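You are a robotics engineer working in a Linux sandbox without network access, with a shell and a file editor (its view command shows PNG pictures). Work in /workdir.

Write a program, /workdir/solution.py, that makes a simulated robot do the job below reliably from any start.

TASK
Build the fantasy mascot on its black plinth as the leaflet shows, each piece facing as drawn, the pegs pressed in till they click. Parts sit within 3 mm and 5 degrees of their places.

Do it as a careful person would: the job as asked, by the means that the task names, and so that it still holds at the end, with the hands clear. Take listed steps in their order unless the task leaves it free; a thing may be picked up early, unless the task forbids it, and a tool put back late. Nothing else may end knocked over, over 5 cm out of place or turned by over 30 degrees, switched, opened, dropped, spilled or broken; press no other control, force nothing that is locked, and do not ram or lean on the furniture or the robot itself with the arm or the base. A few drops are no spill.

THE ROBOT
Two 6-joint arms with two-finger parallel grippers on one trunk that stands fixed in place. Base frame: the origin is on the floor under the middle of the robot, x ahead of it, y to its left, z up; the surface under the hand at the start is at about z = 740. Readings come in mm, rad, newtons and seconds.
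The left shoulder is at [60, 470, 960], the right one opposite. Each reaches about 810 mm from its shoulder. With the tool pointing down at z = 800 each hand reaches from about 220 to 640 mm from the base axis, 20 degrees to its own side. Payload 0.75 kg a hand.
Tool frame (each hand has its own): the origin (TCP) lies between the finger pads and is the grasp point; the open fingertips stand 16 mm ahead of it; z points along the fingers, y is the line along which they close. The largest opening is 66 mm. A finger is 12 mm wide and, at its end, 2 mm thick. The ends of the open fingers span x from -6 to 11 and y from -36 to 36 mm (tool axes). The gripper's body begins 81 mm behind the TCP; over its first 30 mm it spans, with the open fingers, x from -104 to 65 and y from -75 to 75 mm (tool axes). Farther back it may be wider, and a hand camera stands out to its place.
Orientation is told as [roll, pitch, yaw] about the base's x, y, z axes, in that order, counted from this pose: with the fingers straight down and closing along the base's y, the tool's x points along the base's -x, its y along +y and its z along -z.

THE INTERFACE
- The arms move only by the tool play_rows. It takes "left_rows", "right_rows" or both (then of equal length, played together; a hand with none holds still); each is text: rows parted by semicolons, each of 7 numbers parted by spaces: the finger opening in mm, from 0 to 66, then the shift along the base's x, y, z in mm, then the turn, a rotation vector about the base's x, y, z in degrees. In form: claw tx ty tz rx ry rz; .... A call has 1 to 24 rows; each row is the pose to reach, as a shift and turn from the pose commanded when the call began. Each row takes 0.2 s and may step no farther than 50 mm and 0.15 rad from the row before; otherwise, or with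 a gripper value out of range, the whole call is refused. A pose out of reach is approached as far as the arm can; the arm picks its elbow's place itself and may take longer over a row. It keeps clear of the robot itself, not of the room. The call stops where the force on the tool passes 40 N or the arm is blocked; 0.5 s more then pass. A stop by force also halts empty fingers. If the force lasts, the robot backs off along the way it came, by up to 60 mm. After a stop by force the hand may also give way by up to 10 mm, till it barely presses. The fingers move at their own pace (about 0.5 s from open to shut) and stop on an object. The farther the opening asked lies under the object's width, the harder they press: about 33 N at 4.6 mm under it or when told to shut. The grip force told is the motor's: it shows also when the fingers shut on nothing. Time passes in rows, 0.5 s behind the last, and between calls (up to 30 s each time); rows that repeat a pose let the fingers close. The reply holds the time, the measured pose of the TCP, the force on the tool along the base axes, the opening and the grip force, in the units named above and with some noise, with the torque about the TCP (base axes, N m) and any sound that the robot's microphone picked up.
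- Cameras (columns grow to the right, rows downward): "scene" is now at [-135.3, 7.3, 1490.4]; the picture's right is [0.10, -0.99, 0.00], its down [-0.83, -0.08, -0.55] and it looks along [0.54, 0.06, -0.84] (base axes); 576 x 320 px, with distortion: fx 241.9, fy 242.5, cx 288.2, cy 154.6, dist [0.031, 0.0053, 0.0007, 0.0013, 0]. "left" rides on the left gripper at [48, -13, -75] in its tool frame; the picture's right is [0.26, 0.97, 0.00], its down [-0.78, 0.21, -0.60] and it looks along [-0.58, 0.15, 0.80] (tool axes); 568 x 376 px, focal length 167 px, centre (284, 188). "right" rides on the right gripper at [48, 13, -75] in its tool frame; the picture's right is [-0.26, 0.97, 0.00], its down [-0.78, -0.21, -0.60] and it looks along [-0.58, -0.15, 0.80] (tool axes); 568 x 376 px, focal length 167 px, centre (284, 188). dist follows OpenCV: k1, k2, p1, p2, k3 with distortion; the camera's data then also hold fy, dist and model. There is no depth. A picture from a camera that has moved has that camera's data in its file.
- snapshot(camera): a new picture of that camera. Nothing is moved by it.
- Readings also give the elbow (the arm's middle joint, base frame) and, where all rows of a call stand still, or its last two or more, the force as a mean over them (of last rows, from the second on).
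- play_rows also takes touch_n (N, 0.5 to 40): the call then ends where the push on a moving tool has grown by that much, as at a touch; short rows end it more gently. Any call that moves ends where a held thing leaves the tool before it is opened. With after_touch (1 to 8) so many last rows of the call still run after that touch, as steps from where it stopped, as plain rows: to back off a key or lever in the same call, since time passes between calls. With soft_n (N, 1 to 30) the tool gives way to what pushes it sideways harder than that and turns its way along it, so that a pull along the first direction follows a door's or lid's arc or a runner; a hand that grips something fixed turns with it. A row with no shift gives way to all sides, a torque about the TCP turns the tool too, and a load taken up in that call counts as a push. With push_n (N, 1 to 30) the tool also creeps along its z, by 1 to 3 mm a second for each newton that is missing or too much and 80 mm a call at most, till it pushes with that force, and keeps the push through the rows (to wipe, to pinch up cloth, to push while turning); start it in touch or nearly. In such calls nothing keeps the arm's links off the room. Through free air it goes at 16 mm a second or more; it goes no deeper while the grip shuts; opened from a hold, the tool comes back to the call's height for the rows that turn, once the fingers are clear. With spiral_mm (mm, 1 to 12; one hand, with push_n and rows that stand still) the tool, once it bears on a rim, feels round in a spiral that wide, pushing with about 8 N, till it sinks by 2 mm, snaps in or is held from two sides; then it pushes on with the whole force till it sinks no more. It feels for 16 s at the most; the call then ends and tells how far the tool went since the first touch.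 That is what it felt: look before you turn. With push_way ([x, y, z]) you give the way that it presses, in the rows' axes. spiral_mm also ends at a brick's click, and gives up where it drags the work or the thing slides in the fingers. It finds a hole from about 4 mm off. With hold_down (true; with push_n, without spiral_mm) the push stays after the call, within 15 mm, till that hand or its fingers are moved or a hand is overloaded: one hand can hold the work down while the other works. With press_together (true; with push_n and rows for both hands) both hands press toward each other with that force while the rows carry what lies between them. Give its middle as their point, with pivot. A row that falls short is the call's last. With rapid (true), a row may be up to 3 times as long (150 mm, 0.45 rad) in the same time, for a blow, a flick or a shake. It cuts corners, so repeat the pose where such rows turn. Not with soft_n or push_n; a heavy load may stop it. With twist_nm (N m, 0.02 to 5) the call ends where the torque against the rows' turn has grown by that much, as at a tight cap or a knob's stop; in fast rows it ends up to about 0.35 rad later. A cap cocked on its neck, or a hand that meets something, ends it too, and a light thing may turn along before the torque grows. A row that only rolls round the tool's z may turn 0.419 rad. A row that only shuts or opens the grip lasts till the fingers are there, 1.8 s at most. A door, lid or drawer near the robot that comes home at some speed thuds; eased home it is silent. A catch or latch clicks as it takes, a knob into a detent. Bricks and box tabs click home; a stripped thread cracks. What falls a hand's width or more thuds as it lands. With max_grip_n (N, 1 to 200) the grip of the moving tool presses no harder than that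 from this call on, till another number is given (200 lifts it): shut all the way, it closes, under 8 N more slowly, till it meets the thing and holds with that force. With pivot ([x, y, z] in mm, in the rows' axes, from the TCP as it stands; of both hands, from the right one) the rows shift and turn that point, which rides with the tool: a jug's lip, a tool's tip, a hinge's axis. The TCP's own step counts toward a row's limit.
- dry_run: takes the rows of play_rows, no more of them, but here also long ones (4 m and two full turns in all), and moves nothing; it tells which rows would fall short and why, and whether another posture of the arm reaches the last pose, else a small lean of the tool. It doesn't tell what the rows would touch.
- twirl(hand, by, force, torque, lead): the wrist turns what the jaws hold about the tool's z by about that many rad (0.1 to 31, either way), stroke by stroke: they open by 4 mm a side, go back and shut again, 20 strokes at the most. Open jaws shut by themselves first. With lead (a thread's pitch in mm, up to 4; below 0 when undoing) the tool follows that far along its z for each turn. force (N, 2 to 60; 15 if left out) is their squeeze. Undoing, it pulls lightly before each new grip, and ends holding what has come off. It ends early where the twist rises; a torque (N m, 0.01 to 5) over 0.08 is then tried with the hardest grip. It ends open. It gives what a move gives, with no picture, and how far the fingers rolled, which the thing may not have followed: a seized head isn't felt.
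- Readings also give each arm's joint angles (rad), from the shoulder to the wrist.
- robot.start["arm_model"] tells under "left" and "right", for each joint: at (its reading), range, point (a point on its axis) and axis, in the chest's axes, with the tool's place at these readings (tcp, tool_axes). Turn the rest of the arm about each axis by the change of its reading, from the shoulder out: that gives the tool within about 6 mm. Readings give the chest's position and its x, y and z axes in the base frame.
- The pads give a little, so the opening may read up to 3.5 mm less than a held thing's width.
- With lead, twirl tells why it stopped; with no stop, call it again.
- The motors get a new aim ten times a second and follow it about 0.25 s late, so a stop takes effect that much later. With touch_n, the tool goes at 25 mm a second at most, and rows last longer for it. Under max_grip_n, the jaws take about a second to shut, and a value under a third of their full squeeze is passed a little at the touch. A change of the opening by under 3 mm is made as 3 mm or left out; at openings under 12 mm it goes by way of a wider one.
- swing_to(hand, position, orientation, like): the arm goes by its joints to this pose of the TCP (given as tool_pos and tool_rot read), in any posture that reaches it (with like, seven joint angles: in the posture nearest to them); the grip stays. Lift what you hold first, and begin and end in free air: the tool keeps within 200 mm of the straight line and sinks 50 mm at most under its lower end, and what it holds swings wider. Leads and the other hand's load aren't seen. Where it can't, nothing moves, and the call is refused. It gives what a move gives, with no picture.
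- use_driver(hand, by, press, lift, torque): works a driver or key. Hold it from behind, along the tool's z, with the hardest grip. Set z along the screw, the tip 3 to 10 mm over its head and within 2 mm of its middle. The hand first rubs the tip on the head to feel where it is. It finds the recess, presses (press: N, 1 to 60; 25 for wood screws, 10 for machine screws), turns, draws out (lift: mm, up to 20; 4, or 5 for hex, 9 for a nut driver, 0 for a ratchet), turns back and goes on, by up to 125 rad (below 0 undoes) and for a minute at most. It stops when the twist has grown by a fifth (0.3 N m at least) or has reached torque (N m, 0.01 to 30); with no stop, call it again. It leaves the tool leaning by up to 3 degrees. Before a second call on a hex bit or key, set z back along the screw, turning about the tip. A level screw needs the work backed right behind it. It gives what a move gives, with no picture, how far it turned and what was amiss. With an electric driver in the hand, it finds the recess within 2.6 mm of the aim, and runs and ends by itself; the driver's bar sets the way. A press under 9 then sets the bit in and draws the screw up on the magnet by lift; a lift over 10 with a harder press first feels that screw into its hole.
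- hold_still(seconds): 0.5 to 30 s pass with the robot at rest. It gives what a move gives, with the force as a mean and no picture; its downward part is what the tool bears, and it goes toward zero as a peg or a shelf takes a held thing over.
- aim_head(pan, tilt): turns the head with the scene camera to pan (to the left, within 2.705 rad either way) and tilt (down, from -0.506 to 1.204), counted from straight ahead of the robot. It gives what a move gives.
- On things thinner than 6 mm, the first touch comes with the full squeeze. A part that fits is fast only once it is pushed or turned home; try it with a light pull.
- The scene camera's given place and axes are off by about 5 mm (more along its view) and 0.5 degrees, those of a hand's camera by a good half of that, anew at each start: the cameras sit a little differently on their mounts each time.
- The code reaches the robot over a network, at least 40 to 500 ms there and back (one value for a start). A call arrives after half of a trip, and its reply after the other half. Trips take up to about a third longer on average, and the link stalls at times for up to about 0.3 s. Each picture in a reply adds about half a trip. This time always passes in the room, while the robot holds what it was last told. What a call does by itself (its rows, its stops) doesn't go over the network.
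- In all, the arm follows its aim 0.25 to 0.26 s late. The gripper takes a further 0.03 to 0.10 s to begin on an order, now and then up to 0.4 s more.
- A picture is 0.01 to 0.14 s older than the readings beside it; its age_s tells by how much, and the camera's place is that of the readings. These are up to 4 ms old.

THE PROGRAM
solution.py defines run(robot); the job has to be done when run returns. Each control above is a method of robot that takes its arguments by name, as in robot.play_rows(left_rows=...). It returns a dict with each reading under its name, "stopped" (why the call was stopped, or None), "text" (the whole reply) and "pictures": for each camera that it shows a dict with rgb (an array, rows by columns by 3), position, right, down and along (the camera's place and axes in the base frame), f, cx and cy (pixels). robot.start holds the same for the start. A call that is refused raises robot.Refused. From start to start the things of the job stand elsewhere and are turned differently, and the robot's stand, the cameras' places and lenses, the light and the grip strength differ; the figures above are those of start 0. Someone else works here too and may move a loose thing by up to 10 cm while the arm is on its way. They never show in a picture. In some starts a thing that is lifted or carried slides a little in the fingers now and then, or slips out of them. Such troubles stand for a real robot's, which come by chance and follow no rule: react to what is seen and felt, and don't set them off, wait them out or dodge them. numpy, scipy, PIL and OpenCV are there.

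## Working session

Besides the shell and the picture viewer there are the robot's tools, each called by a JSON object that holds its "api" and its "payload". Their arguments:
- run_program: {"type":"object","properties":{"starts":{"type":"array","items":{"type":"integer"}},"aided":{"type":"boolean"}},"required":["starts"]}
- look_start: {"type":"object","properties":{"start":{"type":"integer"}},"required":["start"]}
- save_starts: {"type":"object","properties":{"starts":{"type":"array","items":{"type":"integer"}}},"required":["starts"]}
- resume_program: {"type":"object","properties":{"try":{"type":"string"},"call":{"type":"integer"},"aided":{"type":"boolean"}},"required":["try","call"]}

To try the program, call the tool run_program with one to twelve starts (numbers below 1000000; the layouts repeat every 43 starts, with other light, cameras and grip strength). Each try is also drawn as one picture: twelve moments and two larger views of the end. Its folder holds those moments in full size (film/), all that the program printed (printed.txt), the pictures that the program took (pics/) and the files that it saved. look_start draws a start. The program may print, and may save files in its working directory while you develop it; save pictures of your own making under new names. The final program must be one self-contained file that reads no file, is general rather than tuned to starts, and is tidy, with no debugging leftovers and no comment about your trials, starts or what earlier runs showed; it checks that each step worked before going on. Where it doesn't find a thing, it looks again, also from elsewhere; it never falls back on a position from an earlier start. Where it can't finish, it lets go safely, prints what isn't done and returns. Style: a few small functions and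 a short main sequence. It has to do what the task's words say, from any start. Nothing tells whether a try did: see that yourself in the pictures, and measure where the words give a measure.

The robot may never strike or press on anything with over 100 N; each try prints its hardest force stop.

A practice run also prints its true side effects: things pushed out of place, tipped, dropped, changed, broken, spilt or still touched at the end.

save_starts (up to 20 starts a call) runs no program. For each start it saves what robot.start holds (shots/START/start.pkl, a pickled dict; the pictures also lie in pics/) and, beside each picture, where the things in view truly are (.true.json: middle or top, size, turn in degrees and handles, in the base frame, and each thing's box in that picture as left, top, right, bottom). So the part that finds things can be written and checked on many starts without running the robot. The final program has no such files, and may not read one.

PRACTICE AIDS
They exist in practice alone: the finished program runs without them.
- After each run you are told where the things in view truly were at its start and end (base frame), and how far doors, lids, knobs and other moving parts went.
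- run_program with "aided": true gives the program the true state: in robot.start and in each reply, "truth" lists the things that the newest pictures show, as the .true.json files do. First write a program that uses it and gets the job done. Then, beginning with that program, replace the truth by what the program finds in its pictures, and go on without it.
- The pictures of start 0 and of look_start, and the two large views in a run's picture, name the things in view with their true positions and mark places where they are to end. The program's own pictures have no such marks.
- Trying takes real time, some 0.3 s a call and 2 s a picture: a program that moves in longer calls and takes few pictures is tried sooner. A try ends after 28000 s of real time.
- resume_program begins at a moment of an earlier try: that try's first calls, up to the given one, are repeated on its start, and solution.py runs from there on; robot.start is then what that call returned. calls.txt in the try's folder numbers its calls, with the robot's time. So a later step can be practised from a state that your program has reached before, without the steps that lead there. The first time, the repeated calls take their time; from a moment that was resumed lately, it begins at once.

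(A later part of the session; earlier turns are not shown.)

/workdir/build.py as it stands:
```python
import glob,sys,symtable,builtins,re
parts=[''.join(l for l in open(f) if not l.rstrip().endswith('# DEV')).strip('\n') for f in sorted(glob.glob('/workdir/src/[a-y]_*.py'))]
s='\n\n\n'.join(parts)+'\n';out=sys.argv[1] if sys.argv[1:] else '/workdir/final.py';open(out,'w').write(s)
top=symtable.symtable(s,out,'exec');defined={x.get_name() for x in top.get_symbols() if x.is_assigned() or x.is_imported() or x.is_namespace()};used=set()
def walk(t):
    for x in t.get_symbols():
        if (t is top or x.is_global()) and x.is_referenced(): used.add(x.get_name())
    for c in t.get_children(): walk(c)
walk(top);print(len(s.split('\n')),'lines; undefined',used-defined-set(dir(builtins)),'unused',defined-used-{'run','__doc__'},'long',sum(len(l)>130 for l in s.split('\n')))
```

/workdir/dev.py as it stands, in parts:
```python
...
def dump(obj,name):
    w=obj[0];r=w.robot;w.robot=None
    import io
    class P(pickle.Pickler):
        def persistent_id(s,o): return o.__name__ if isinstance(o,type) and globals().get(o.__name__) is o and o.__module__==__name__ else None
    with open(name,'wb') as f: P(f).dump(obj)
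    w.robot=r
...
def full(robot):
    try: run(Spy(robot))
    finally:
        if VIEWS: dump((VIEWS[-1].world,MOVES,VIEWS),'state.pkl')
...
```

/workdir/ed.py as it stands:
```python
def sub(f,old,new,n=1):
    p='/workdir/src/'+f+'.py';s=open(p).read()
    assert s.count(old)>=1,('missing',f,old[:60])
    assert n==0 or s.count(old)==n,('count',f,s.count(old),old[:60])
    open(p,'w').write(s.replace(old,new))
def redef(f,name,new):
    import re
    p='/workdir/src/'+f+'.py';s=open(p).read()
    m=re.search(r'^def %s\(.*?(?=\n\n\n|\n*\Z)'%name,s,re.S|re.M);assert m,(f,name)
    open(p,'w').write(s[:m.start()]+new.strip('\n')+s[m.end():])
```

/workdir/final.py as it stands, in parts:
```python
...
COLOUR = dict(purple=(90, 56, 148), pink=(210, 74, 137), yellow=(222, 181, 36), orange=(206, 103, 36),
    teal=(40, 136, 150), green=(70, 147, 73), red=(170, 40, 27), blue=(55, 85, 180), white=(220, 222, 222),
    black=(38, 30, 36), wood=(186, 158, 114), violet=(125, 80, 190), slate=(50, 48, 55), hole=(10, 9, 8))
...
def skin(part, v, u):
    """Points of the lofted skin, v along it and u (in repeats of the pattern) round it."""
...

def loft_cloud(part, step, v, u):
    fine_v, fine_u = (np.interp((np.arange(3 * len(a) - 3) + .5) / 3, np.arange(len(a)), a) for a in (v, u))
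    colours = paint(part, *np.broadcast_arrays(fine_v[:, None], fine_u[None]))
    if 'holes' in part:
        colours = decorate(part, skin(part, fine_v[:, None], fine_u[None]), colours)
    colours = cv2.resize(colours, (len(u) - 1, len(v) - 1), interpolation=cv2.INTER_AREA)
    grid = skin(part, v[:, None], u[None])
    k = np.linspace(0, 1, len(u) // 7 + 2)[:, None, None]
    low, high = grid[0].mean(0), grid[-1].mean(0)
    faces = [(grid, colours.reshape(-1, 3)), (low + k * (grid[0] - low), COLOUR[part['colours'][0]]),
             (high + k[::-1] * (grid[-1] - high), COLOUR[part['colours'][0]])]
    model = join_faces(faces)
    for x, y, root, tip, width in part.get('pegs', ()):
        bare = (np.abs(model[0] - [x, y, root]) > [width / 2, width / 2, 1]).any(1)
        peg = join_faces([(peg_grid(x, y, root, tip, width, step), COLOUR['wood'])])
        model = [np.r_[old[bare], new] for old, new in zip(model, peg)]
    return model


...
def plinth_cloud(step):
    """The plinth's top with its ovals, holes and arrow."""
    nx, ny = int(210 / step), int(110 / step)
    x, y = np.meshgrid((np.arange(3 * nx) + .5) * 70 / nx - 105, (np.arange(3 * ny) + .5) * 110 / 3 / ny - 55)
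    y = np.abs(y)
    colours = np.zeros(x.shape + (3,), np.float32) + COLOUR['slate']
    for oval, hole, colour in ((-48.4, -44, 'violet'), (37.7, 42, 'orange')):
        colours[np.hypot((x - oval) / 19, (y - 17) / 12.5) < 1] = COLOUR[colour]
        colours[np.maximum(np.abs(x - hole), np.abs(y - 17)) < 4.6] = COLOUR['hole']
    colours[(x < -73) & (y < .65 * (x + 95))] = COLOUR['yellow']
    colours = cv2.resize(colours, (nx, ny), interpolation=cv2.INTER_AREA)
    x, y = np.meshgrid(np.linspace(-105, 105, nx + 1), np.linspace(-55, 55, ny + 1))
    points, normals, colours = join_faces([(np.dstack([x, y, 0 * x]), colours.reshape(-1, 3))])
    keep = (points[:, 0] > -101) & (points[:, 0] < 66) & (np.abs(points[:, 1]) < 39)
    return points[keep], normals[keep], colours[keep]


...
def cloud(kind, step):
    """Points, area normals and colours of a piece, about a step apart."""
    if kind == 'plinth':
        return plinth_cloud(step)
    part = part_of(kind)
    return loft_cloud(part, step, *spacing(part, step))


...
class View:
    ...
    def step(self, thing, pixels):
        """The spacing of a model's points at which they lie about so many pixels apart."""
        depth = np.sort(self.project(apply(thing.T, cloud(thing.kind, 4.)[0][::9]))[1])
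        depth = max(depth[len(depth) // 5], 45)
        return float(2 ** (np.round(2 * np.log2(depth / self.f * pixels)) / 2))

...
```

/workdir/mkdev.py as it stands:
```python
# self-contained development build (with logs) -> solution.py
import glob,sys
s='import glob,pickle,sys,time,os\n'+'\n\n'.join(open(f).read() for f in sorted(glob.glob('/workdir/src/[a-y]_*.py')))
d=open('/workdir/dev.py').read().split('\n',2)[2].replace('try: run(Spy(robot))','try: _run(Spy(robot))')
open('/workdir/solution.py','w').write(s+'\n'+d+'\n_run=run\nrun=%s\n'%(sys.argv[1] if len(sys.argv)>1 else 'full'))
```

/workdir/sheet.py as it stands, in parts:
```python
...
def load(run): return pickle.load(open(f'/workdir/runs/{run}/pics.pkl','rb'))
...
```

```bash
cd /workdir && grep "SEAT spine\|SEAT front" runs/053_start304/say.txt | cut -c1-150
```

```text
[667 212] SEAT front leg clicks 0 True [ 0.2 -0.   0.9] mm [-0.1 -0.2  1.5] deg [-43.8 -17.    0.9] to plinth [-43.8 -17.    0.9] mm [-0.1 -0.2  1.5] 
[699 215] SEAT front leg clicks 1 True [-0.2  0.1  0. ] mm [ 0.   0.4 -3.2] deg [-44.2 -16.9   0. ] to plinth [-44.2 -16.9   0. ] mm [ 0.   0.4 -3.2] 
[782 228] SEAT front leg clicks 1 True [-0.   0.6 -0.1] mm [-0.5 -0.  -0. ] deg [-44.   17.6  -0.1] to plinth [-44.   17.6  -0.1] mm [-0.5 -0.  -0. ] 
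[1226 346] SEAT spine clicks 1 True [ 0.   0.1 -0.1] mm [ 0.5 -0.4 -1.6] deg [ 8.5  0.1 38.9] to plinth [  7.8  -2.2 124.7] mm [ 1.4 -1.1 -2. ] deg RS
[1351 374] SEAT spine clicks 1 True [-0.1 -0.1  0.1] mm [ 0.4  0.4 -1.2] deg [27.4 -0.1 39.7] to plinth [ 26.6  -2.6 125.7] mm [ 1.4 -0.3 -1.7] deg RS
[1432 392] SEAT spine clicks 1 True [ 0.4 -0.8 -0.2] mm [-2.2 -1.6  0.9] deg [-10.1  -0.8  37.2] to plinth [-10.9  -3.  122.8] mm [-1.2 -2.2  0.4] deg
[1519 406] SEAT spine clicks 1 True [ 0.4 -0.3  0.1] mm [-0.5 -1.4  1.3] deg [-29.1  -0.3  34.7] to plinth [-29.9  -2.4 120.1] mm [ 0.6 -2.1  0.8] deg
[1636 416] SEAT spine clicks 0 True [0.  0.1 1.1] mm [ 0.3 -0.4 -1.3] deg [46.5  0.1 37.4] to plinth [ 45.7  -2.7 123.8] mm [ 1.5 -1.1 -1.8] deg RSS [
[1679 422] SEAT spine clicks 0 True [ 0.7 -0.5  1. ] mm [-0.2 -0.3  0.7] deg [47.2 -0.5 37.3] to plinth [ 46.4  -3.2 123.7] mm [ 0.8 -1.1  0.3] deg RS
[1718 430] SEAT spine clicks 0 True [0.1 0.  1.1] mm [-0.2 -0.3 -1.6] deg [46.6  0.  37.4] to plinth [ 45.7  -2.7 123.8] mm [ 0.8 -1.  -1.8] deg RSS [
[1747 433] SEAT spine clicks 1 True [-0.2 -0.2 -0.1] mm [ 0.1  0.3 -0.5] deg [46.3 -0.2 36.2] to plinth [ 45.4  -2.8 122.6] mm [ 1.1 -0.3 -0.8] deg RS
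```

```bash
cd /workdir && cp -r src bak/src_053 && cat > tm.py <<'EOF'
import resource,time,pickle,sys
exec(open('dev.py').read().split("if __name__")[0])
out={}
for k in ('plinth','head','body'):
    for st in (.177,1.):
        t=time.time();c=cloud(k,st);print(k,st,len(c[0]),round(time.time()-t,1),resource.getrusage(0).ru_maxrss//1000)
        if st==1: out[k]=c
if len(sys.argv)>1: pickle.dump(out,open('/tmp/c.pkl','wb'))
else:
    o=pickle.load(open('/tmp/c.pkl','rb'))
    for k in o: print(k,[float(np.abs(a-b).max()) for a,b in zip(o[k],out[k])],(np.abs(o[k][2]-out[k][2]).max(1)>1).sum())
EOF
python3 tm.py save; cat > e.py <<'EOF'
from ed import *
sub('c_model','''def loft_cloud(part, step, v, u):
    fine_v''','''def cell_colours(part, v, u):
    fine_v''')
sub('c_model','''    colours = cv2.resize(colours, (len(u) - 1, len(v) - 1), interpolation=cv2.INTER_AREA)
    grid = skin(part, v[:, None], u[None])
''','''    return cv2.resize(colours, (len(u) - 1, len(v) - 1), interpolation=cv2.INTER_AREA)


def loft_cloud(part, step, v, u):
    colours = np.vstack([cell_colours(part, v[i:i + 41], u) for i in range(0, len(v) - 1, 40)])
    grid = skin(part, v[:, None], u[None]).astype(np.float32)
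''')
sub('c_model','''    x, y = np.meshgrid((np.arange(3 * nx) + .5) * 70 / nx - 105, (np.arange(3 * ny) + .5) * 110 / 3 / ny - 55)
    y = np.abs(y)
    colours = np.zeros(x.shape + (3,), np.float32) + COLOUR['slate']
''','''    x, y = ((np.arange(3 * n, dtype=np.float32) + .5) * size / 3 / n - size / 2 for n, size in ((nx, 210), (ny, 110)))
    y = np.abs(y[:, None])
    colours = np.full((3 * ny, 3 * nx, 3), COLOUR['slate'], np.float32)
''')
sub('c_model','''np.meshgrid(np.linspace(-105, 105, nx + 1), np.linspace(-55, 55, ny + 1))''','''np.float32(np.meshgrid(np.linspace(-105, 105, nx + 1), np.linspace(-55, 55, ny + 1)))''')
EOF
python3 e.py; python3 tm.py
```

```text
plinth 0.177 415863 0.6 519
plinth 1.0 13026 0.0 519
head 0.177 834148 0.9 539
head 1.0 27475 0.0 539
body 0.177 2199340 3.5 1375
body 1.0 71208 0.1 1375
plinth 0.177 415863 0.2 209
plinth 1.0 13026 0.0 209
head 0.177 834148 0.7 219
head 1.0 27475 0.0 219
body 0.177 2199340 2.0 423
body 1.0 71208 0.1 423
plinth [0.0, 0.0, 0.0] 0
head [6.866455078125e-05, 3.2782554626464844e-06, 0.0] 0
body [9.918212890625e-05, 4.649162292480469e-06, 0.0] 0
```

```bash
cd /workdir && python3 - <<'EOF'
from ed import *
sub('h_view',"depth = max(depth[len(depth) // 5], 45)","depth = max(depth[len(depth) // 5], 55)")
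EOF
./lg 053_start245 1262 1345 . 50 200; cat src/p_hands.py | sed -n 1,135p
```

```text
[1292 359] match spine [1.] [0.] [-0. -0.2 0. ] mm [0.2 0. 0. ] deg
[1292 359] wide match [0.898] [299. 176.] [0.2 -0.6 0.8] mm [8.1 -1. -3.8] deg
[1292 359] TROUBLE 695 the spine is not where it was ['fill', 'place', 'fetch', 'pick', 'come_to_loose']
[1310 361] match spine [0.188] [519.] [0.4 0.7 -0.7] mm [0.1 -0.3 0.5] deg
[1310 371] PLAN spine (8.5, 0, 39) right 0 burden 2.7 cost 5.2 at [-2. 0. 20.] z [-0.87 0. -0.5 ] y [0. -1. -0.] w 8 p 9 wedge 0.10 spine [372.3 -273.4 771.7] yaw -91 tilt 0 low 749.7
[1327 371] match spine [0.467] [9.] [0.1 0.2 0.5] mm [0.1 -0.4 0. ] deg
[1327 372] wide match [0.519] [115. 117.] [6.5 2.6 0.6] mm [21.9 -3.9 4.2] deg
[1327 372] TROUBLE 706 the spine is not where it was ['fill', 'place', 'fetch', 'pick', 'come_to_loose']
[1340 373] match spine [0.173] [689.] [0. 0.1 0.1] mm [0.2 -0.2 -0.3] deg
[1340 396] PLAN spine (8.5, 0, 39) right 0 burden 5.2 cost 5.7 at [1. -7. 12.] z [-0.13 -0.87 -0.48] y [0.97 -0. -0.26] w 14 p 16 wedge 0.20 spine [372.5 -181.8 771.4] yaw 88 tilt 1 low 749.5
# ---------------------------------------------------------------- picking up and handing over


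def set_claw(arm, opening):
    arm.claw = float(opening)
    play({arm: [arm.aim]})


def steer(arm, T, pace=.3):
    """Moves the tool to a pose, and learns from what is left of the error."""
    glide(arm, T, pace=pace, still=True)
    arm.trim = arm.trim + min(.35, 2 / norm(T[:3, 3] - arm.tool[:3, 3])) * (arm.joints_for(T) - arm.q)


def take_hold(arm, thing, grasp):
    """Goes in from the pose behind a grasp and shuts the fingers on the piece."""
    def error(back):
        return norm(apply(inv(thing.T @ grasp.G[0]), arm.tool[:3, 3]) + back * UP)

    for _ in range(4):
        steer(arm, thing.T @ grasp.G[0] @ shift(z=-10), .4)
        if error(10) < 1.2:
            break
    for _ in range(2):
        glide(arm, thing.T @ grasp.G[0], pace=.2, still=True)
        say('  at grasp', change(thing.T @ grasp.G[0], arm.tool), arm.force)  # DEV
        if error(0) < 1.3:
            break
    else:
        play({arm: [resting_aim(arm, arm.q)]})
    opening, grip = arm.claw, inv(arm.tool) @ thing.T
    if error(0) < 7:
        set_claw(arm, 0)
    say('  shut', thing.kind, arm.opening, grasp.width)  # DEV
    if arm.claw or not max(grasp.width[0] - 7, 2) < arm.opening < grasp.width[0] + 6:
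        let_go(arm, opening)
        raise Trouble('the fingers missed the %s' % thing.kind)
    grip[1, 3] += grasp.G[0, :3, 1] @ (inv(grip)[:3, 3] - grasp.G[0, :3, 3])
    arm.load, arm.grip, arm.grasp = thing, about_pads(.8 * grasp.skew[0]) @ grip, grasp


def let_go(arm, opening):
    arm.load = None
    set_claw(arm, opening)
    glide(arm, arm.tool @ shift(z=-12), arm.tool @ shift(z=-BACK), pace=.3)


def held(arm):
    """The grasp that a hand has now."""
    return arm.grasp._replace(G=inv(arm.grip)[None], cost=np.zeros(1))


def holder_of(world):
    return next((arm for arm in world.arms if arm.load), None)


def both_views(world):
    return [snapshot(world, name) for name in SIDES]


def matched(result, limit):
    return (result.misfit < limit) & (result.pixels > 60)


def match(thing, views, sway, spread, pivot, scatter, holder=None):
    """Fits a thing to views. If that fails, poses scattered about a pivot are tried. Tells whether it matches."""
    start, fronts = thing.T, [view.front([thing]) for view in views]
    result = fit([[thing]], views, [spread], (3, 2, 1.4, 1.4, 1, 1, .7), sway, fronts, holder)
    say('  match', thing.kind, result.misfit, result.pixels, change(inv(pivot) @ start, inv(pivot) @ thing.T))  # DEV
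    if matched(result, .4):
        return True
    steps = RANDOM.uniform(-1, 1, (40, 6)) * scatter
    if holder and result.pixels[0] > 600:
        steps = np.r_[steps, np.kron([[-.75], [-.5], [-.25], [.25], [.5], [.75]], np.eye(6)[[3, 5]]), steps[:12] * [.5, 1, .5, 12, .5, 12]]
    moves = pivot @ step_pose(steps) @ inv(pivot)
    trials = [Thing(thing.kind, T) for T in (thing.T, start, *moves @ start)]
    for grains, kept in (((3, 3, 2), 8), ((2, 1.4, 1.4), 2), ((1, 1, 1, .7, .7), 1)):
        results = [fit([[trial]], views, [(6, np.minimum(5 * np.array(spread[1]), .2))], grains, sway, fronts, holder)
                   for trial in trials]
        seen = np.array([result.pixels[0] for result in results])
        order = np.argsort([result.misfit[0] for result in results] + (seen < .4 * np.median(seen)))
        trials, result = [trials[i] for i in order[:kept]], results[order[0]]
    say('  wide match', result.misfit, seen, change(inv(pivot) @ start, inv(pivot) @ trials[0].T))  # DEV
    thing.T = trials[0].T if matched(result, .45) else start
    return thing.T is not start


def leeway(arm, thing):
    """About what, and how far, a piece may have shifted and turned in a hand or on its own."""
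    if arm:
        return arm.tool @ shift(PAD_MIDDLE, 0, 8), [10, 1, 10, .05, .6, .05]
    return shift(*thing.middle), [8, 8, 1, .03, .03, .3]


def sways(views, arm):
    """How far the cameras may be off, if one hand's camera is taken to be right."""
    return [(.3, .002) if view.arm is arm else (2.5, .007) if arm else (1.5, .005) for view in views]


def fit_load(arm, views):
    """Measures how a piece sits in a hand, where it may have slid or swung."""
    check_hold(arm)
    found = match(arm.load, views, sways(views, arm), (2.5, .1), *leeway(arm, arm.load), arm)
    arm.grip = inv(arm.tool) @ arm.load.T
    return found


def come_to(world, arm, thing, grasp, floor=None):
    """Takes a hand to the pose behind a grasp."""
    if not arm.load:
        arm.claw = crowding(Obstacles(world, [thing]), arm, grasp, thing.T, floor)[1][0]
    q = arm.joints_for(thing.T @ grasp.G[0] @ pose(p=np.outer([-BACK, 0], UP)))
    make_room(world, arm, *q)
    travel(world, arm, q[0])


def come_to_loose(world, arm, thing, grasp):
    """Comes to a piece on the table, and measures from there how it lies."""
    come_to(world, arm, thing, grasp, floor_of(thing))
    if not match(thing, [snapshot(world, arm.name)], (.3, .001), (2, .04), *leeway(None, thing)):
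        raise Trouble('the %s is not where it was' % thing.kind)


def grain(view, grid, racked):
    """The fine pattern that a picture shows on a grid of points in the racks' tops."""
    free = (racked & (view.sample(shrink(view.front(), 7), grid) > view.project(grid)[1] - 8)).astype(np.float32)
    seen = np.log(view.sample(view.level(1).mean(2), grid) + 10) * free
    return (blur(seen, 1) / (blur(free, 1) + 1e-3) - blur(seen, 4) / (blur(free, 4) + 1e-3)) * free


def draw_out(world, arm):
    """Wiggles the held piece out of a rack. If the rack comes along, it is set back."""
    T, foot, before = arm.tool, lowest_of(arm.load), snapshot(world, arm.name)
    grid = np.dstack([*np.mgrid[-50.:51, -50:51] + foot[:2, None, None], np.full((101, 101), DECK - 2)])
    racked, height = in_rack(world, grid - 5 * UP), DECK + 8 - foot[2]
```

```bash
cd /workdir && ./lg 053_start301 1200 1262 . 40 220; sed -n 135,256p src/p_hands.py; grep -n "VIEWS" dev.py | cut -c1-200
```

```text
[1202 258] measure [0.134 0.103] [719. 21943.] piece [-0. -0.5 -0.3] mm [0.7 0.2 -0.3] deg host [0.3 -0.9 -0.4] mm [0. 0. 0.2] deg
[1202 258] SEAT spine clicks 1 True [-0.3 0.3 0. ] mm [0.7 0.2 -0.4] deg [27.2 0.3 39.6]
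[1202 266] PLAN spine (-10.5, 0, 37.4) right 0 burden 0.4 cost 3.2 at [-2. 0. 20.] z [-0.87 0. -0.5 ] y [0. -1. -0.] w 8 p 9 wedge 0.10 spine [378. -184. 770.6] yaw -95 tilt 0 low 748.6
[1218 266] match spine [0.269] [224.] [0.6 -1.9 -0.8] mm [0.4 -0.4 -0.7] deg
[1222 266] at grasp [0.3 -0.5 -1.3] mm [0. 0. 0.3] deg [-1.4 -0.3 -2.4]
[1223 266] at grasp [0.1 -0.6 -0.8] mm [0.2 0. 0.2] deg [0. -0.1 -2.3]
[1224 266] shut spine 6.7 [8.064]
[1226 267] TEXT 671 play_rows ['stopped in row 3 (right hand): the force on the tool passed its limit at 43 N (the readings are from after the stop); the commanded pose is now the measured one']
[1226 267] CUT ['stopped in row 3 (right hand): the force on the tool passed its limit at 43 N (the readings are from after the stop); the commanded pose is now the measured one']
[1228 267] TROUBLE 673 the arm was stopped ['fill', 'place', 'fetch', 'pick', 'draw_out', 'glide', 'follow']
[1233 267] LAY [16.07] spine [611. -118.2 757.6] yaw -51 tilt 61 low 745.0
[1257 268] match spine [1.388] [465.] [-3.5 0.6 -0.3] mm [1.3 6.9 0.7] deg
[1257 269] wide match [1.37] [428. 420.] [-8.6 0.6 5. ] mm [14.4 21.6 13.1] deg
    racked, height = in_rack(world, grid - 5 * UP), DECK + 8 - foot[2]
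    pattern = grain(before, grid, racked)[4:-4, 4:-4]
    wiggles = [pose(spin(2, .06 * (-1) ** k), foot + .8 * spin(2, 2.1 * k)[0] + 2 * k * UP) @ shift(*-foot) @ T for k in range(7)]
    play({arm: [resting_aim(arm, arm.q)]})
    glide(arm, *wiggles, shift(z=height) @ T, pace=.15)
    after, rise = snapshot(world, arm.name), arm.tool[:3, 3] - T[:3, 3]
    stays, rises = (cv2.matchTemplate(grain(after, grid + moved, racked), pattern, cv2.TM_CCORR_NORMED).max() for moved in (0, rise))
    say('  DRAW', stays, rises, round(height - rise[2], 1), CLOCK[1], change(T, arm.tool), arm.force); dump((world, before, after, grid), 'draw_%d.pkl' % CLOCK[1])  # DEV
    if rises > max(stays + .12, .7) or rise[2] < height - 5:
        kind = arm.load.kind
        glide(arm, T, pace=.1)
        let_go(arm, arm.grasp.passage[0] + 12)
        raise Trouble('the %s sticks in the rack' % kind)


def pick(world, thing, arm, grasp):
    racked = in_rack(world, lowest_of(thing))
    come_to_loose(world, arm, thing, grasp)
    take_hold(arm, thing, grasp)
    if racked:
        draw_out(world, arm)
    glide(arm, shift(z=RISE - 20 * racked) @ arm.tool, pace=.25)
    fit_load(arm, [snapshot(world, arm.name)])


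def meeting(world, giver, grasp):
    """Joint angles of both arms for a hand-over, the taker's still behind its grasp; None if there are none."""
    taker, count = giver.other, 6000
    tools = pose(Rotation.random(count, RANDOM).as_matrix(), RANDOM.uniform([290, -190, 810], [520, 190, 1020], (count, 3)))
    back = pose(p=np.outer([0, -BACK], UP))[:, None]
    a, b = giver.joints_for(tools @ back), taker.joints_for(tools @ giver.grip @ grasp.G[0] @ back)
    costs = short_of(np.minimum(slack(a), slack(b)).min(0), .35, .08, .1) + 1.5 * peril(tools[:, :3, 3]) + (
        effort(a[0], giver.q) + effort(b[1], taker.q)) / 12
    obstacles = Obstacles(world, [giver.load])
    for i in cheapest(costs, 80):
        ours, theirs = arm_balls(giver, a[0, i]), arm_balls(taker, b[0, i])
        if (min(obstacles.room(giver, a[:, i]).min(), obstacles.room(taker, b[:, i]).min()) > 24
                and min(between(ours[-6:], theirs), between(ours, theirs[-6:])) > 30):
            return a[0, i], b[1, i]


def hand_over(world, giver, grasp, postures):
    taker, thing = giver.other, giver.load
    make_room(world, giver, postures[0])
    travel(world, giver, postures[0], still=True)
    taker.claw = min(grasp.passage[0] + 12, 66)
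    travel(world, taker, postures[1], still=True)
    views = both_views(world)
    fit_load(giver, views)
    fit([[thing]], views, [(2, .02)], (1, .7, .7), sways(views, taker))
    take_hold(taker, thing, grasp)
    let_go(giver, np.clip(giver.grasp.passage[0] + 10, 12, 66))
    taker.note_pose(chain(taker.side, taker.reading)[0])
    fit_load(taker, both_views(world))


def bring(world, arm, goal, tried, doubt):
    """Hands the held piece over till it is in a grasp that can seat it. Returns the arm that has it then.

    The doubt is a drawback of the grasp that it is in at first.
    """
    for hand_overs in (2, 1, 1, 0):
        obstacles, kind = Obstacles(world, [arm.load]), arm.load.kind
        stay = seatable(obstacles, arm, kind, held(arm), goal, 1).cost.min(initial=np.inf) + doubt * (hand_overs == 2)
        say('  stay', stay)  # DEV
        if stay < HAND_OVER + 1.5 or stay < np.inf and not hand_overs:
            return arm
        options = unlike(takers(obstacles, arm.other, kind, goal, hand_overs), tried)
        costs = clash(held(arm), options)[0] + options.cost
        say('  options', np.sort(costs)[:4])  # DEV
        for i in np.argsort(costs)[:min((costs < stay - 1).sum(), 8)]:
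            postures = meeting(world, arm, options.take([i]))
            if postures:
                tried.append(options.G[i])
                hand_over(world, arm, options.take([i]), postures)
                arm = arm.other
                break
        else:
            if stay < np.inf:
                return arm
    raise Trouble('no grasp can seat the %s' % kind)


def room_at(obstacles, kind, poses, limit):
    return obstacles.gaps(placed(poses, piece_balls(kind)[::2]), limit, 0)


def sequel(world, obstacles, kind, poses):
    """For poses of a piece on the table, the drawback of taking it from there straight to its seat."""
    goal, costs = next(thing.T for thing in blueprint(world) if thing.kind == kind), np.full(len(poses), 30.)
    for arm in world.arms:
        grasps = seatable(obstacles, arm, kind, grasps_of(kind), goal, 100).varied(8)
        for i, cost in enumerate(grasps.cost):
            costs = np.minimum(costs, cost + strain(arm, grasps.take([i])._replace(G=poses @ grasps.G[i]), pose()))
    return costs


def lay_down(world, arm):
    """Puts the held piece down on a free part of the table; a heavy one so that it needs no hand-over."""
    kind, obstacles, count = arm.load.kind, Obstacles(world, [arm.load]), 20000
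    attitudes = rest_attitudes(kind)[(rest_attitudes(kind)[:, 2, 2] > .999) == (kind in BALANCE)]
    tumbles = RANDOM.uniform(0, 1, count) * (np.arange(count) % 3 == 0) * (kind not in BALANCE)
    R = spin(2, RANDOM.uniform(-np.pi, np.pi, count)) @ turn(RANDOM.normal(size=(count, 3)) * tumbles[:, None])
    R = R @ RANDOM.choice(attitudes, count)
    heights = 12 * tumbles - (R[:, 2] @ hull_of(kind).T).min(1)
    places = np.c_[RANDOM.uniform(*world.extent, (count, 2)), TABLE + heights]
    poses = pose(R, places - R @ middle_of(kind))
    ways = held(arm).take(np.zeros(count, int))._replace(G=poses @ inv(arm.grip))
    reach, inside = norm(places[:, :2] - [60, 470 * arm.side]), np.abs(places[:, None, :2] - world.extent).min((1, 2))
    ways = ways.plus(strain(arm, ways, pose()) + heights / 4 + ((reach - 400) / 150) ** 2 + peril(places) / 2 + 12 * tumbles
                     + short_of(norm(places - world.plinth.middle), 230, 0, 50) + short_of(inside - 70 * tumbles, 45, 0, 25))
    ways = ways.plus(short_of(room_at(obstacles, kind, ways.G @ arm.grip, 45), 45, 6, 15))
    if kind in BALANCE:
        ways = ways.plus(sequel(world, obstacles, kind, ways.G @ arm.grip))
    ways = ways.varied(100)
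    way = best_of({arm: ways.plus(crowding(obstacles, arm, ways, pose())[0])})[1]
    say('  LAY', way.cost, describe(Thing(kind, way.G[0] @ arm.grip)))  # DEV
    q = arm.joints_for(shift(z=RISE) @ way.G[0])
    make_room(world, arm, q)
    travel(world, arm, q)
    glide(arm, way.G[0], pace=.15)
    let_go(arm, crowding(obstacles, arm, way, pose())[1][0])
9:LOG=[];MOVES=[];VIEWS=[]
16:    v=_snapshot(world,name);v.call=CLOCK[1];VIEWS.append(v);del VIEWS[:-40];return v
99:    say('TROUBLE',CLOCK[1],e,[f.name for f in traceback.extract_tb(e.__traceback__)]);dump((w,MOVES[-40:],VIEWS[-14:]),'trouble_%d.pkl'%CLOCK[1])
113:        if VIEWS: dump((VIEWS[-1].world,MOVES,VIEWS),'state.pkl')
```

```bash
cd /workdir && ./lg 053_start301 1258 1440 "TROUBLE|PLAN|SEAT|DRAW|match|LAY|yellow|FOUND" 30 200; grep -h "DRAW" runs/053*/say.txt | cut -c1-140 | head -40; sed -n '/^def glide/,/^def /p;/^def follow/,/^def /p;/^def play/,/^def /p' src/f_arm.py src/k_move.py
```

```text
[1310 275] yellow 20.0 [140. 154. 167. 225.]
[1310 282] PLAN spine (-10.5, 0, 37.4) right 0 burden 2.4 cost 6.2 at [-0. 0. 9.] z [-0.26 0. -0.97] y [0. 1. -0.] w 9 p 9 wedge -0.03 spine [377.1 -194.7 772.1] yaw -91 tilt 1 low 750.1
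[1320 282] match spine [0.154] [204.] [0.4 -0.9 0.1] mm [-0.1 0.1 -0.1] deg
[1342 282] DRAW 0.71545833 0.61775124 0.5 761 [3.1 -0.2 -19.3] mm [0.2 -0.2 -0.1] deg [8.3 4.8 -4.7]
[1343 282] match spine [0.397] [415.] [-1.3 0.7 -0.9] mm [1.1 -2. 1.6] deg
[1393 293] SEAT spine clicks 1 True [-0.2 0.6 -0.4] mm [1. -0.2 0.1] deg [-10.7 0.6 37. ]
[1393 299] PLAN spine (-29.5, 0, 34.6) right 0 burden 0.0 cost 4.7 at [2. 0. 18.] z [-0.5 0. -0.87] y [0. -1. -0.] w 9 p 9 wedge 0.08 spine [365.4 -356.9 771.7] yaw 85 tilt 1 low 749.7
[1402 299] match spine [1.129] [259.] [-0.2 0.5 -0.2] mm [-1.4 -0.4 -0.3] deg
[1402 299] wide match [0.155] [165. 218.] [-13. -5.1 -3.5] mm [0.8 -2.2 4.1] deg
[1423 299] DRAW 0.66739184 0.07707757 -1.3 800 [-11.6 -0.6 -22. ] mm [-0. 0.2 0.5] deg [0.4 -0.4 -7.2]
[1424 299] match spine [0.263] [539.] [1. 0.1 1.1] mm [0.6 2.7 -0.4] deg
[1387 396]   DRAW 0.07434336 0.0057594264 1.1 726 [-16.4  -4.3  -8.7] mm [-0.2  0.3 -0.2] deg [ 0.4 -1.2 -6.8]
[1494 425]   DRAW 0.9680458 0.7096942 1.5 777 [  5.5  -0.3 -17.3] mm [0.3 0.4 0.1] deg [ 6.5  4.4 -5.1]
[1604 451]   DRAW 0.96286994 0.03907884 0.7 823 [ 13.   -0.8 -14.3] mm [ 0.1 -0.1  0.4] deg [ 6.4  0.3 -5.5]
[1719 468]   DRAW 0.8198651 0.022629624 0.1 887 [ -9.9  -0.1 -19.2] mm [-0.2  0.1 -0. ] deg [ 7.9  4.3 -6.4]
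[1788 480]   DRAW 0.60936874 0.49988338 1.0 924 [  4.4  -1.5 -17.7] mm [-0.1  0.  -0. ] deg [ 0.2 -0.6 -5.5]
[974 177]   DRAW 0.14398922 0.417108 1.0 566 [ -1.7  -1.3 -21.6] mm [ 0.3 -0.2  0.2] deg [ 0.8 -0.3 -6.4]
[1082 217]   DRAW 0.18795606 0.18114407 0.9 606 [ -0.7   0.4 -22.6] mm [-0.2  0.1 -0.2] deg [ 1.8  1.1 -6.5]
[1174 242]   DRAW 0.40405163 0.20256041 0.2 645 [ -0.2  -0.5 -22.8] mm [-0.2  0.2  0. ] deg [-0.2 -0.8 -7.3]
[1279 260]   DRAW 0.7527583 0.34374645 -0.4 692 [ -5.6  -0.1 -22.5] mm [-0.1  0.2 -0.1] deg [-0.2  0.5 -6.9]
[1352 268]   DRAW 0.29279032 0.3399552 1.1 731 [  0.2  -1.2 -22.3] mm [ 0.  -0.1 -0.5] deg [ 0.7  0.2 -6.8]
[1004 221]   DRAW 0.24268244 0.1719324 0.2 545 [ 16.4   0.5 -12.2] mm [ 0.  -0.3 -0.1] deg [ 5.5 -0.6 -6.2]
[1153 247]   DRAW 0.91207075 0.1195146 -0.6 633 [  6.7  -1.3 -19.4] mm [0.  0.2 0.2] deg [ 8.   4.9 -4.4]
[1342 282]   DRAW 0.71545833 0.61775124 0.5 761 [  3.1  -0.2 -19.3] mm [ 0.2 -0.2 -0.1] deg [ 8.3  4.8 -4.7]
[1423 299]   DRAW 0.66739184 0.07707757 -1.3 800 [-11.6  -0.6 -22. ] mm [-0.   0.2  0.5] deg [ 0.4 -0.4 -7.2]
[1547 322]   DRAW 0.9687229 0.8140558 -0.9 861 [ -1.5  -0.1 -20.9] mm [-0.1  0.3  0.4] deg [ 2.   1.7 -5.6]
[1435 261]   DRAW 0.46547312 0.18393345 -0.5 621 [-14.9  -0.2 -16.4] mm [0.3 0.2 0. ] deg [ 6.6  3.  -6.3]
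[1630 290]   DRAW 0.5090849 0.2319389 -0.6 699 [-19.6  -0.5 -12.4] mm [0.1 0.2 0.1] deg [ 5.2 -1.  -5.9]
[1741 307]   DRAW 0.80222875 0.82921606 0.6 744 [  8.8  -0.8 -17.9] mm [-0.2 -0.  -0. ] deg [ 8.3  4.9 -4.7]
[1838 317]   DRAW 0.7485848 0.11528968 -2.1 784 [-14.6   1.7 -20. ] mm [-0.2  0.2  0.2] deg [-0.2 -0.6 -5.3]
[1979 327]   DRAW 0.95352095 0.3546567 -0.2 853 [  5.6  -2.3 -21.5] mm [0.1 0.3 0. ] deg [ 6.4  4.4 -5.4]
[1184 340]   DRAW 0.5248665 0.31378725 -0.8 595 [ 18.7   0.8 -12.6] mm [-0.2 -0.1  0.4] deg [ 6.4  1.7 -6.9]
[1273 359]   DRAW 0.14637692 0.1191106 -1.4 638 [-12.1   1.3 -17.2] mm [ 0.2 -0.4  0.2] deg [ 3.  -6.5 -4.9]
[1384 382]   DRAW 0.6510174 0.065130465 -0.9 693 [-15.3   0.5 -16.8] mm [-0.  -0.   0.2] deg [10.4  8.1 -5.2]
[1467 401]   DRAW 0.9530381 0.107587315 0.6 732 [ 10.3  -1.9 -14.3] mm [-0.1 -0.1 -0.3] deg [-4.7 -8.3  2.1]
[1590 411]   DRAW 0.68829226 0.5162124 0.1 796 [  6.6  -1.6 -19.7] mm [-0.2 -0.   0.1] deg [-0.1  0.1 -6.1]
def play(aims, rest=1, **options):
    """Plays a list of aims for each given arm and returns the last reply."""
    count = max(len(a) for a in aims.values()) + rest
    aims = {arm: np.array(a)[np.minimum(np.arange(count), len(a) - 1)] for arm, a in aims.items()}
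    world = next(iter(aims)).world
    for i in range(0, count, 24):
        rows = {arm.name + '_rows': arm.rows(a[i:i + 24]) for arm, a in aims.items()}
        reply = world.call('play_rows', **rows, **options)
        for arm, a in aims.items():
            arm.aim = a[i:i + 24][-1]
        if cut_short(reply):
            say('CUT', [line for line in reply['text'].split('\n') if 'row' in line])  # DEV
            for arm in world.arms:
                arm.resync()
            break
    return reply
# ---------------------------------------------------------------- keeping clear


def placed(T, balls):
def follow(ways, pace=1., still=False, **options):
    """Moves arms along their ways. With still, the aims end where friction holds the joints best."""
    aims = {arm: aims_along(arm, way, pace) for arm, way in ways.items()}
    if still:
        for arm, way in ways.items():
            middle = resting_aim(arm, way[-1]) + arm.trim
            aims[arm] = np.r_[aims[arm], [aims[arm][-1]] * 2, [middle]]
    reply = play(aims, rest=0 if still else 1, **options)
    for arm, way in ways.items(): note_move(arm, way, still)  # DEV
    for arm in next(iter(ways)).world.arms:
        if arm.load and '%s hand): the held thing left' % arm.name in reply['text']:
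            kind, arm.load = arm.load.kind, None
            raise Trouble('the %s slipped out of the fingers' % kind)
    if cut_short(reply):
        raise Stopped('the arm was stopped')


def straight(arm, *poses):
def glide(arm, *poses, pace=.5, still=False, **options):
    follow({arm: straight(arm, *poses)}, pace, still, **options)


def home(arm):
```

```bash
cd /workdir && python3 mkdev.py && python3 build.py && python3 -c "import solution, final"
```

```text
3070 lines; undefined set() unused {'_', 'Seat'} long 5
```

{"api": "run_program", "payload": {"starts": [326,335,339,341,342,346]}}

```text
start 326: the program ran to its end; ended at 4133 s after 2049 calls; force stops 0; side effects: none; picture: runs/054_start326/film.png
truly, at the start (base frame, mm): mascot plinth middle [580.0, 71.0, 751.0], turned -127.0 degrees; mascot body middle [353.0, 367.0, 773.0], turned -75.0 degrees; front leg middle [489.0, 460.0, 749.0], turned -106.0 degrees; front leg middle [402.0, 90.0, 749.0], turned -66.0 degrees; big hind leg middle [522.0, 174.0, 750.0], turned -180.0 degrees; big hind leg middle [680.0, 324.0, 750.0], turned 3.0 degrees; back spine middle [440.0, -95.0, 771.0], turned -90.0 degrees; back spine middle [440.0, -137.0, 771.0], turned 90.0 degrees; back spine middle [441.0, -182.0, 771.0], turned 0.0 degrees; back spine middle [440.0, -227.0, 771.0], turned -90.0 degrees; back spine middle [440.0, -269.0, 771.0], turned 90.0 degrees; ruffed neck middle [695.0, 384.0, 757.0], turned -39.0 degrees; curved tail middle [382.0, 208.0, 748.0], turned 81.0 degrees; left wing middle [547.0, -348.0, 744.0], turned -157.0 degrees; right wing middle [677.0, -107.0, 747.0], turned -37.0 degrees; mascot head middle [472.0, 605.0, 761.0], turned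 -85.0 degrees
truly, at the end (base frame, mm): mascot plinth middle [576.0, 71.0, 751.0], turned -127.0 degrees; mascot body middle [575.0, 70.0, 853.0], turned -127.0 degrees; front leg middle [619.0, 99.0, 791.0], turned -128.0 degrees; front leg middle [591.0, 119.0, 791.0], turned -126.0 degrees; big hind leg middle [566.0, 29.0, 791.0], turned -127.0 degrees; big hind leg middle [539.0, 49.0, 791.0], turned -127.0 degrees; back spine middle [548.0, 34.0, 892.0], turned -127.0 degrees; back spine middle [593.0, 94.0, 891.0], turned -125.0 degrees; back spine middle [571.0, 64.0, 895.0], turned -127.0 degrees; back spine middle [582.0, 79.0, 893.0], turned -128.0 degrees; back spine middle [559.0, 49.0, 896.0], turned -128.0 degrees; ruffed neck middle [613.0, 121.0, 896.0], turned -127.0 degrees; curved tail middle [528.0, 8.0, 907.0], turned -126.0 degrees; left wing middle [552.0, 94.0, 919.0], turned -127.0 degrees; right wing middle [604.0, 54.0, 919.0], turned -128.0 degrees; mascot head middle [627.0, 139.0, 940.0], turned -127.0 degrees

start 335: the program ran to its end; ended at 2513 s after 1381 calls; force stops 0; side effects: none; picture: runs/054_start335/film.png
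truly, at the start (base frame, mm): mascot plinth middle [511.0, -71.0, 751.0], turned 3.0 degrees; mascot body middle [330.0, 158.0, 773.0], turned -99.0 degrees; front leg middle [295.0, -1.0, 749.0], turned 145.0 degrees; front leg middle [273.0, 223.0, 749.0], turned -68.0 degrees; big hind leg middle [662.0, 230.0, 750.0], turned -51.0 degrees; big hind leg middle [587.0, 312.0, 750.0], turned -79.0 degrees; back spine middle [367.0, -277.0, 771.0], turned -96.0 degrees; back spine middle [362.0, -318.0, 771.0], turned 84.0 degrees; back spine middle [359.0, -363.0, 771.0], turned -6.0 degrees; back spine middle [352.0, -408.0, 771.0], turned -96.0 degrees; back spine middle [348.0, -449.0, 771.0], turned 84.0 degrees; ruffed neck middle [677.0, 295.0, 757.0], turned 10.0 degrees; curved tail middle [524.0, 390.0, 748.0], turned -45.0 degrees; left wing middle [357.0, -525.0, 744.0], turned -164.0 degrees; right wing middle [614.0, -368.0, 747.0], turned 177.0 degrees; mascot head middle [360.0, 340.0, 761.0], turned -165.0 degrees
truly, at the end (base frame, mm): mascot plinth middle [508.0, -73.0, 751.0], turned 2.0 degrees; mascot body middle [508.0, -72.0, 853.0], turned 2.0 degrees; front leg middle [459.0, -57.0, 791.0], turned 2.0 degrees; front leg middle [460.0, -91.0, 791.0], turned 0.0 degrees; big hind leg middle [547.0, -54.0, 791.0], turned 2.0 degrees; big hind leg middle [548.0, -88.0, 791.0], turned 2.0 degrees; back spine middle [516.0, -72.0, 895.0], turned 2.0 degrees; back spine middle [554.0, -71.0, 892.0], turned 3.0 degrees; back spine middle [535.0, -71.0, 896.0], turned 3.0 degrees; back spine middle [497.0, -73.0, 893.0], turned 3.0 degrees; back spine middle [478.0, -73.0, 891.0], turned 2.0 degrees; ruffed neck middle [445.0, -74.0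, 896.0], turned 2.0 degrees; curved tail middle [587.0, -70.0, 907.0], turned 2.0 degrees; left wing middle [505.0, -105.0, 919.0], turned 2.0 degrees; right wing middle [503.0, -39.0, 919.0], turned 2.0 degrees; mascot head middle [423.0, -75.0, 940.0], turned 3.0 degrees

start 339: the program ran to its end; ended at 1487 s after 788 calls; force stops 0; side effects: none; picture: runs/054_start339/film.png
truly, at the start (base frame, mm): mascot plinth middle [376.0, -132.0, 751.0], turned 142.0 degrees; mascot body middle [211.0, 98.0, 773.0], turned 83.0 degrees; front leg middle [498.0, 214.0, 749.0], turned 0.0 degrees; front leg middle [395.0, 297.0, 749.0], turned -113.0 degrees; big hind leg middle [482.0, 99.0, 750.0], turned -21.0 degrees; big hind leg middle [478.0, 30.0, 750.0], turned 84.0 degrees; back spine middle [302.0, -286.0, 771.0], turned -91.0 degrees; back spine middle [301.0, -327.0, 771.0], turned 89.0 degrees; back spine middle [301.0, -373.0, 771.0], turned -1.0 degrees; back spine middle [299.0, -418.0, 771.0], turned -91.0 degrees; back spine middle [298.0, -459.0, 771.0], turned 89.0 degrees; ruffed neck middle [361.0, 355.0, 757.0], turned 175.0 degrees; curved tail middle [303.0, 102.0, 748.0], turned 158.0 degrees; left wing middle [537.0, -456.0, 744.0], turned 112.0 degrees; right wing middle [383.0, -579.0, 747.0], turned 31.0 degrees; mascot head middle [250.0, 246.0, 761.0], turned -162.0 degrees
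truly, at the end (base frame, mm): mascot plinth middle [374.0, -134.0, 751.0], turned 143.0 degrees; mascot body middle [211.0, 98.0, 773.0], turned 83.0 degrees; front leg middle [423.0, -150.0, 791.0], turned 143.0 degrees; front leg middle [402.0, -177.0, 791.0], turned 144.0 degrees; big hind leg middle [332.0, -124.0, 791.0], turned 142.0 degrees; big hind leg middle [353.0, -97.0, 791.0], turned 143.0 degrees; back spine middle [302.0, -286.0, 771.0], turned -91.0 degrees; back spine middle [301.0, -327.0, 771.0], turned 89.0 degrees; back spine middle [301.0, -373.0, 771.0], turned -1.0 degrees; back spine middle [299.0, -418.0, 771.0], turned -91.0 degrees; back spine middle [298.0, -459.0, 771.0], turned 89.0 degrees; ruffed neck middle [361.0, 355.0, 757.0], turned 175.0 degrees; curved tail middle [386.0, 15.0, 748.0], turned 85.0 degrees; left wing middle [537.0, -456.0, 744.0], turned 112.0 degrees; right wing middle [383.0, -579.0, 747.0], turned 31.0 degrees; mascot head middle [250.0, 246.0, 761.0], turned -162.0 degrees
the body could not be fitted

start 341: the program ran to its end; ended at 2718 s after 1467 calls; force stops 0; side effects: none; picture: runs/054_start341/film.png
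truly, at the start (base frame, mm): mascot plinth middle [409.0, 83.0, 751.0], turned 9.0 degrees; mascot body middle [364.0, 281.0, 773.0], turned -115.0 degrees; front leg middle [454.0, -48.0, 749.0], turned -164.0 degrees; front leg middle [577.0, 444.0, 749.0], turned 110.0 degrees; big hind leg middle [350.0, 450.0, 750.0], turned 97.0 degrees; big hind leg middle [616.0, 125.0, 750.0], turned -20.0 degrees; back spine middle [390.0, -145.0, 771.0], turned -90.0 degrees; back spine middle [390.0, -187.0, 771.0], turned 90.0 degrees; back spine middle [391.0, -232.0, 771.0], turned 0.0 degrees; back spine middle [390.0, -277.0, 771.0], turned -90.0 degrees; back spine middle [390.0, -319.0, 771.0], turned 90.0 degrees; ruffed neck middle [611.0, 369.0, 757.0], turned -112.0 degrees; curved tail middle [531.0, -42.0, 748.0], turned -111.0 degrees; left wing middle [588.0, -402.0, 744.0], turned -123.0 degrees; right wing middle [606.0, -166.0, 758.0], turned -173.0 degrees; mascot head middle [472.0, 482.0, 761.0], turned 0.0 degrees
truly, at the end (base frame, mm): mascot plinth middle [408.0, 81.0, 751.0], turned 8.0 degrees; mascot body middle [408.0, 81.0, 853.0], turned 8.0 degrees; front leg middle [363.0, 58.0, 791.0], turned 8.0 degrees; front leg middle [358.0, 91.0, 791.0], turned 8.0 degrees; big hind leg middle [444.0, 104.0, 791.0], turned 8.0 degrees; back spine middle [435.0, 85.0, 896.0], turned 6.0 degrees; back spine middle [397.0, 79.0, 893.0], turned 8.0 degrees; back spine middle [416.0, 82.0, 895.0], turned 7.0 degrees; back spine middle [379.0, 77.0, 891.0], turned 6.0 degrees; back spine middle [454.0, 87.0, 892.0], turned 9.0 degrees; ruffed neck middle [346.0, 72.0, 896.0], turned 9.0 degrees; curved tail middle [486.0, 92.0, 907.0], turned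 8.0 degrees; left wing middle [409.0, 48.0, 919.0], turned 8.0 degrees; right wing middle [399.0, 113.0, 919.0], turned 9.0 degrees; mascot head middle [324.0, 69.0, 940.0], turned 9.0 degrees; tail flame middle [498.0, 94.0, 966.0], turned 8.0 degrees

start 342: the program ran to its end; ended at 3328 s after 1687 calls; force stops 1, the hardest at 41 N; side effects: none; picture: runs/054_start342/film.png
truly, at the start (base frame, mm): mascot plinth middle [415.0, 80.0, 751.0], turned -90.0 degrees; mascot body middle [275.0, 303.0, 773.0], turned -94.0 degrees; front leg middle [451.0, 459.0, 749.0], turned -134.0 degrees; front leg middle [261.0, 173.0, 749.0], turned 110.0 degrees; big hind leg middle [317.0, 152.0, 750.0], turned -76.0 degrees; big hind leg middle [579.0, 376.0, 750.0], turned -109.0 degrees; back spine middle [331.0, -88.0, 771.0], turned -87.0 degrees; back spine middle [333.0, -130.0, 771.0], turned 93.0 degrees; back spine middle [336.0, -175.0, 771.0], turned 3.0 degrees; back spine middle [337.0, -220.0, 771.0], turned -87.0 degrees; back spine middle [339.0, -262.0, 771.0], turned 93.0 degrees; ruffed neck middle [311.0, 64.0, 757.0], turned -92.0 degrees; curved tail middle [533.0, 102.0, 748.0], turned -157.0 degrees; left wing middle [260.0, -339.0, 744.0], turned -10.0 degrees; right wing middle [275.0, -126.0, 747.0], turned -37.0 degrees; mascot head middle [287.0, 467.0, 761.0], turned 119.0 degrees
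truly, at the end (base frame, mm): mascot plinth middle [413.0, 81.0, 751.0], turned -90.0 degrees; mascot body middle [413.0, 80.0, 853.0], turned -90.0 degrees; front leg middle [396.0, 129.0, 791.0], turned -91.0 degrees; big hind leg middle [430.0, 41.0, 791.0], turned -90.0 degrees; big hind leg middle [396.0, 42.0, 791.0], turned -90.0 degrees; back spine middle [413.0, 72.0, 895.0], turned -85.0 degrees; back spine middle [413.0, 34.0, 892.0], turned -90.0 degrees; back spine middle [413.0, 110.0, 891.0], turned -90.0 degrees; back spine middle [413.0, 91.0, 893.0], turned -90.0 degrees; back spine middle [413.0, 53.0, 896.0], turned -92.0 degrees; ruffed neck middle [413.0, 144.0, 896.0], turned -90.0 degrees; curved tail middle [413.0, 2.0, 907.0], turned -90.0 degrees; left wing middle [380.0, 85.0, 919.0], turned -90.0 degrees; right wing middle [446.0, 85.0, 919.0], turned -90.0 degrees; mascot head middle [413.0, 166.0, 940.0], turned -90.0 degrees; tail flame middle [413.0, -10.0, 966.0], turned -88.0 degrees

start 346: the program ran to its end; ended at 3312 s after 1430 calls; force stops 0; side effects: none; picture: runs/054_start346/film.png
truly, at the start (base frame, mm): mascot plinth middle [412.0, -34.0, 751.0], turned -90.0 degrees; mascot body middle [296.0, 195.0, 773.0], turned -94.0 degrees; front leg middle [547.0, 127.0, 749.0], turned -72.0 degrees; front leg middle [292.0, 31.0, 749.0], turned 63.0 degrees; big hind leg middle [539.0, 52.0, 750.0], turned -66.0 degrees; big hind leg middle [561.0, -25.0, 750.0], turned 73.0 degrees; back spine middle [318.0, -193.0, 771.0], turned -102.0 degrees; back spine middle [309.0, -233.0, 771.0], turned 78.0 degrees; back spine middle [301.0, -278.0, 771.0], turned -12.0 degrees; back spine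 middle [291.0, -322.0, 771.0], turned -102.0 degrees; back spine middle [282.0, -362.0, 771.0], turned 78.0 degrees; ruffed neck middle [613.0, 310.0, 757.0], turned -31.0 degrees; curved tail middle [508.0, 420.0, 748.0], turned 66.0 degrees; left wing middle [343.0, -426.0, 744.0], turned 64.0 degrees; right wing middle [544.0, -116.0, 747.0], turned 178.0 degrees; mascot head middle [272.0, 330.0, 761.0], turned 5.0 degrees
truly, at the end (base frame, mm): mascot plinth middle [410.0, -35.0, 751.0], turned -90.0 degrees; mascot body middle [410.0, -36.0, 853.0], turned -90.0 degrees; front leg middle [428.0, 13.0, 791.0], turned -91.0 degrees; front leg middle [393.0, 13.0, 791.0], turned -90.0 degrees; big hind leg middle [393.0, -74.0, 791.0], turned -90.0 degrees; big hind leg middle [427.0, -75.0, 791.0], turned -90.0 degrees; back spine middle [410.0, -63.0, 896.0], turned -87.0 degrees; back spine middle [410.0, -25.0, 893.0], turned -92.0 degrees; back spine middle [410.0, -44.0, 895.0], turned -90.0 degrees; back spine middle [410.0, -6.0, 891.0], turned -87.0 degrees; ruffed neck middle [410.0, 27.0, 896.0], turned -91.0 degrees; curved tail middle [410.0, -114.0, 907.0], turned -89.0 degrees; left wing middle [377.0, -31.0, 919.0], turned -91.0 degrees; right wing middle [443.0, -31.0, 919.0], turned -90.0 degrees; mascot head middle [410.0, 50.0, 940.0], turned -91.0 degrees; tail flame middle [410.0, -126.0, 966.0], turned -86.0 degrees
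```

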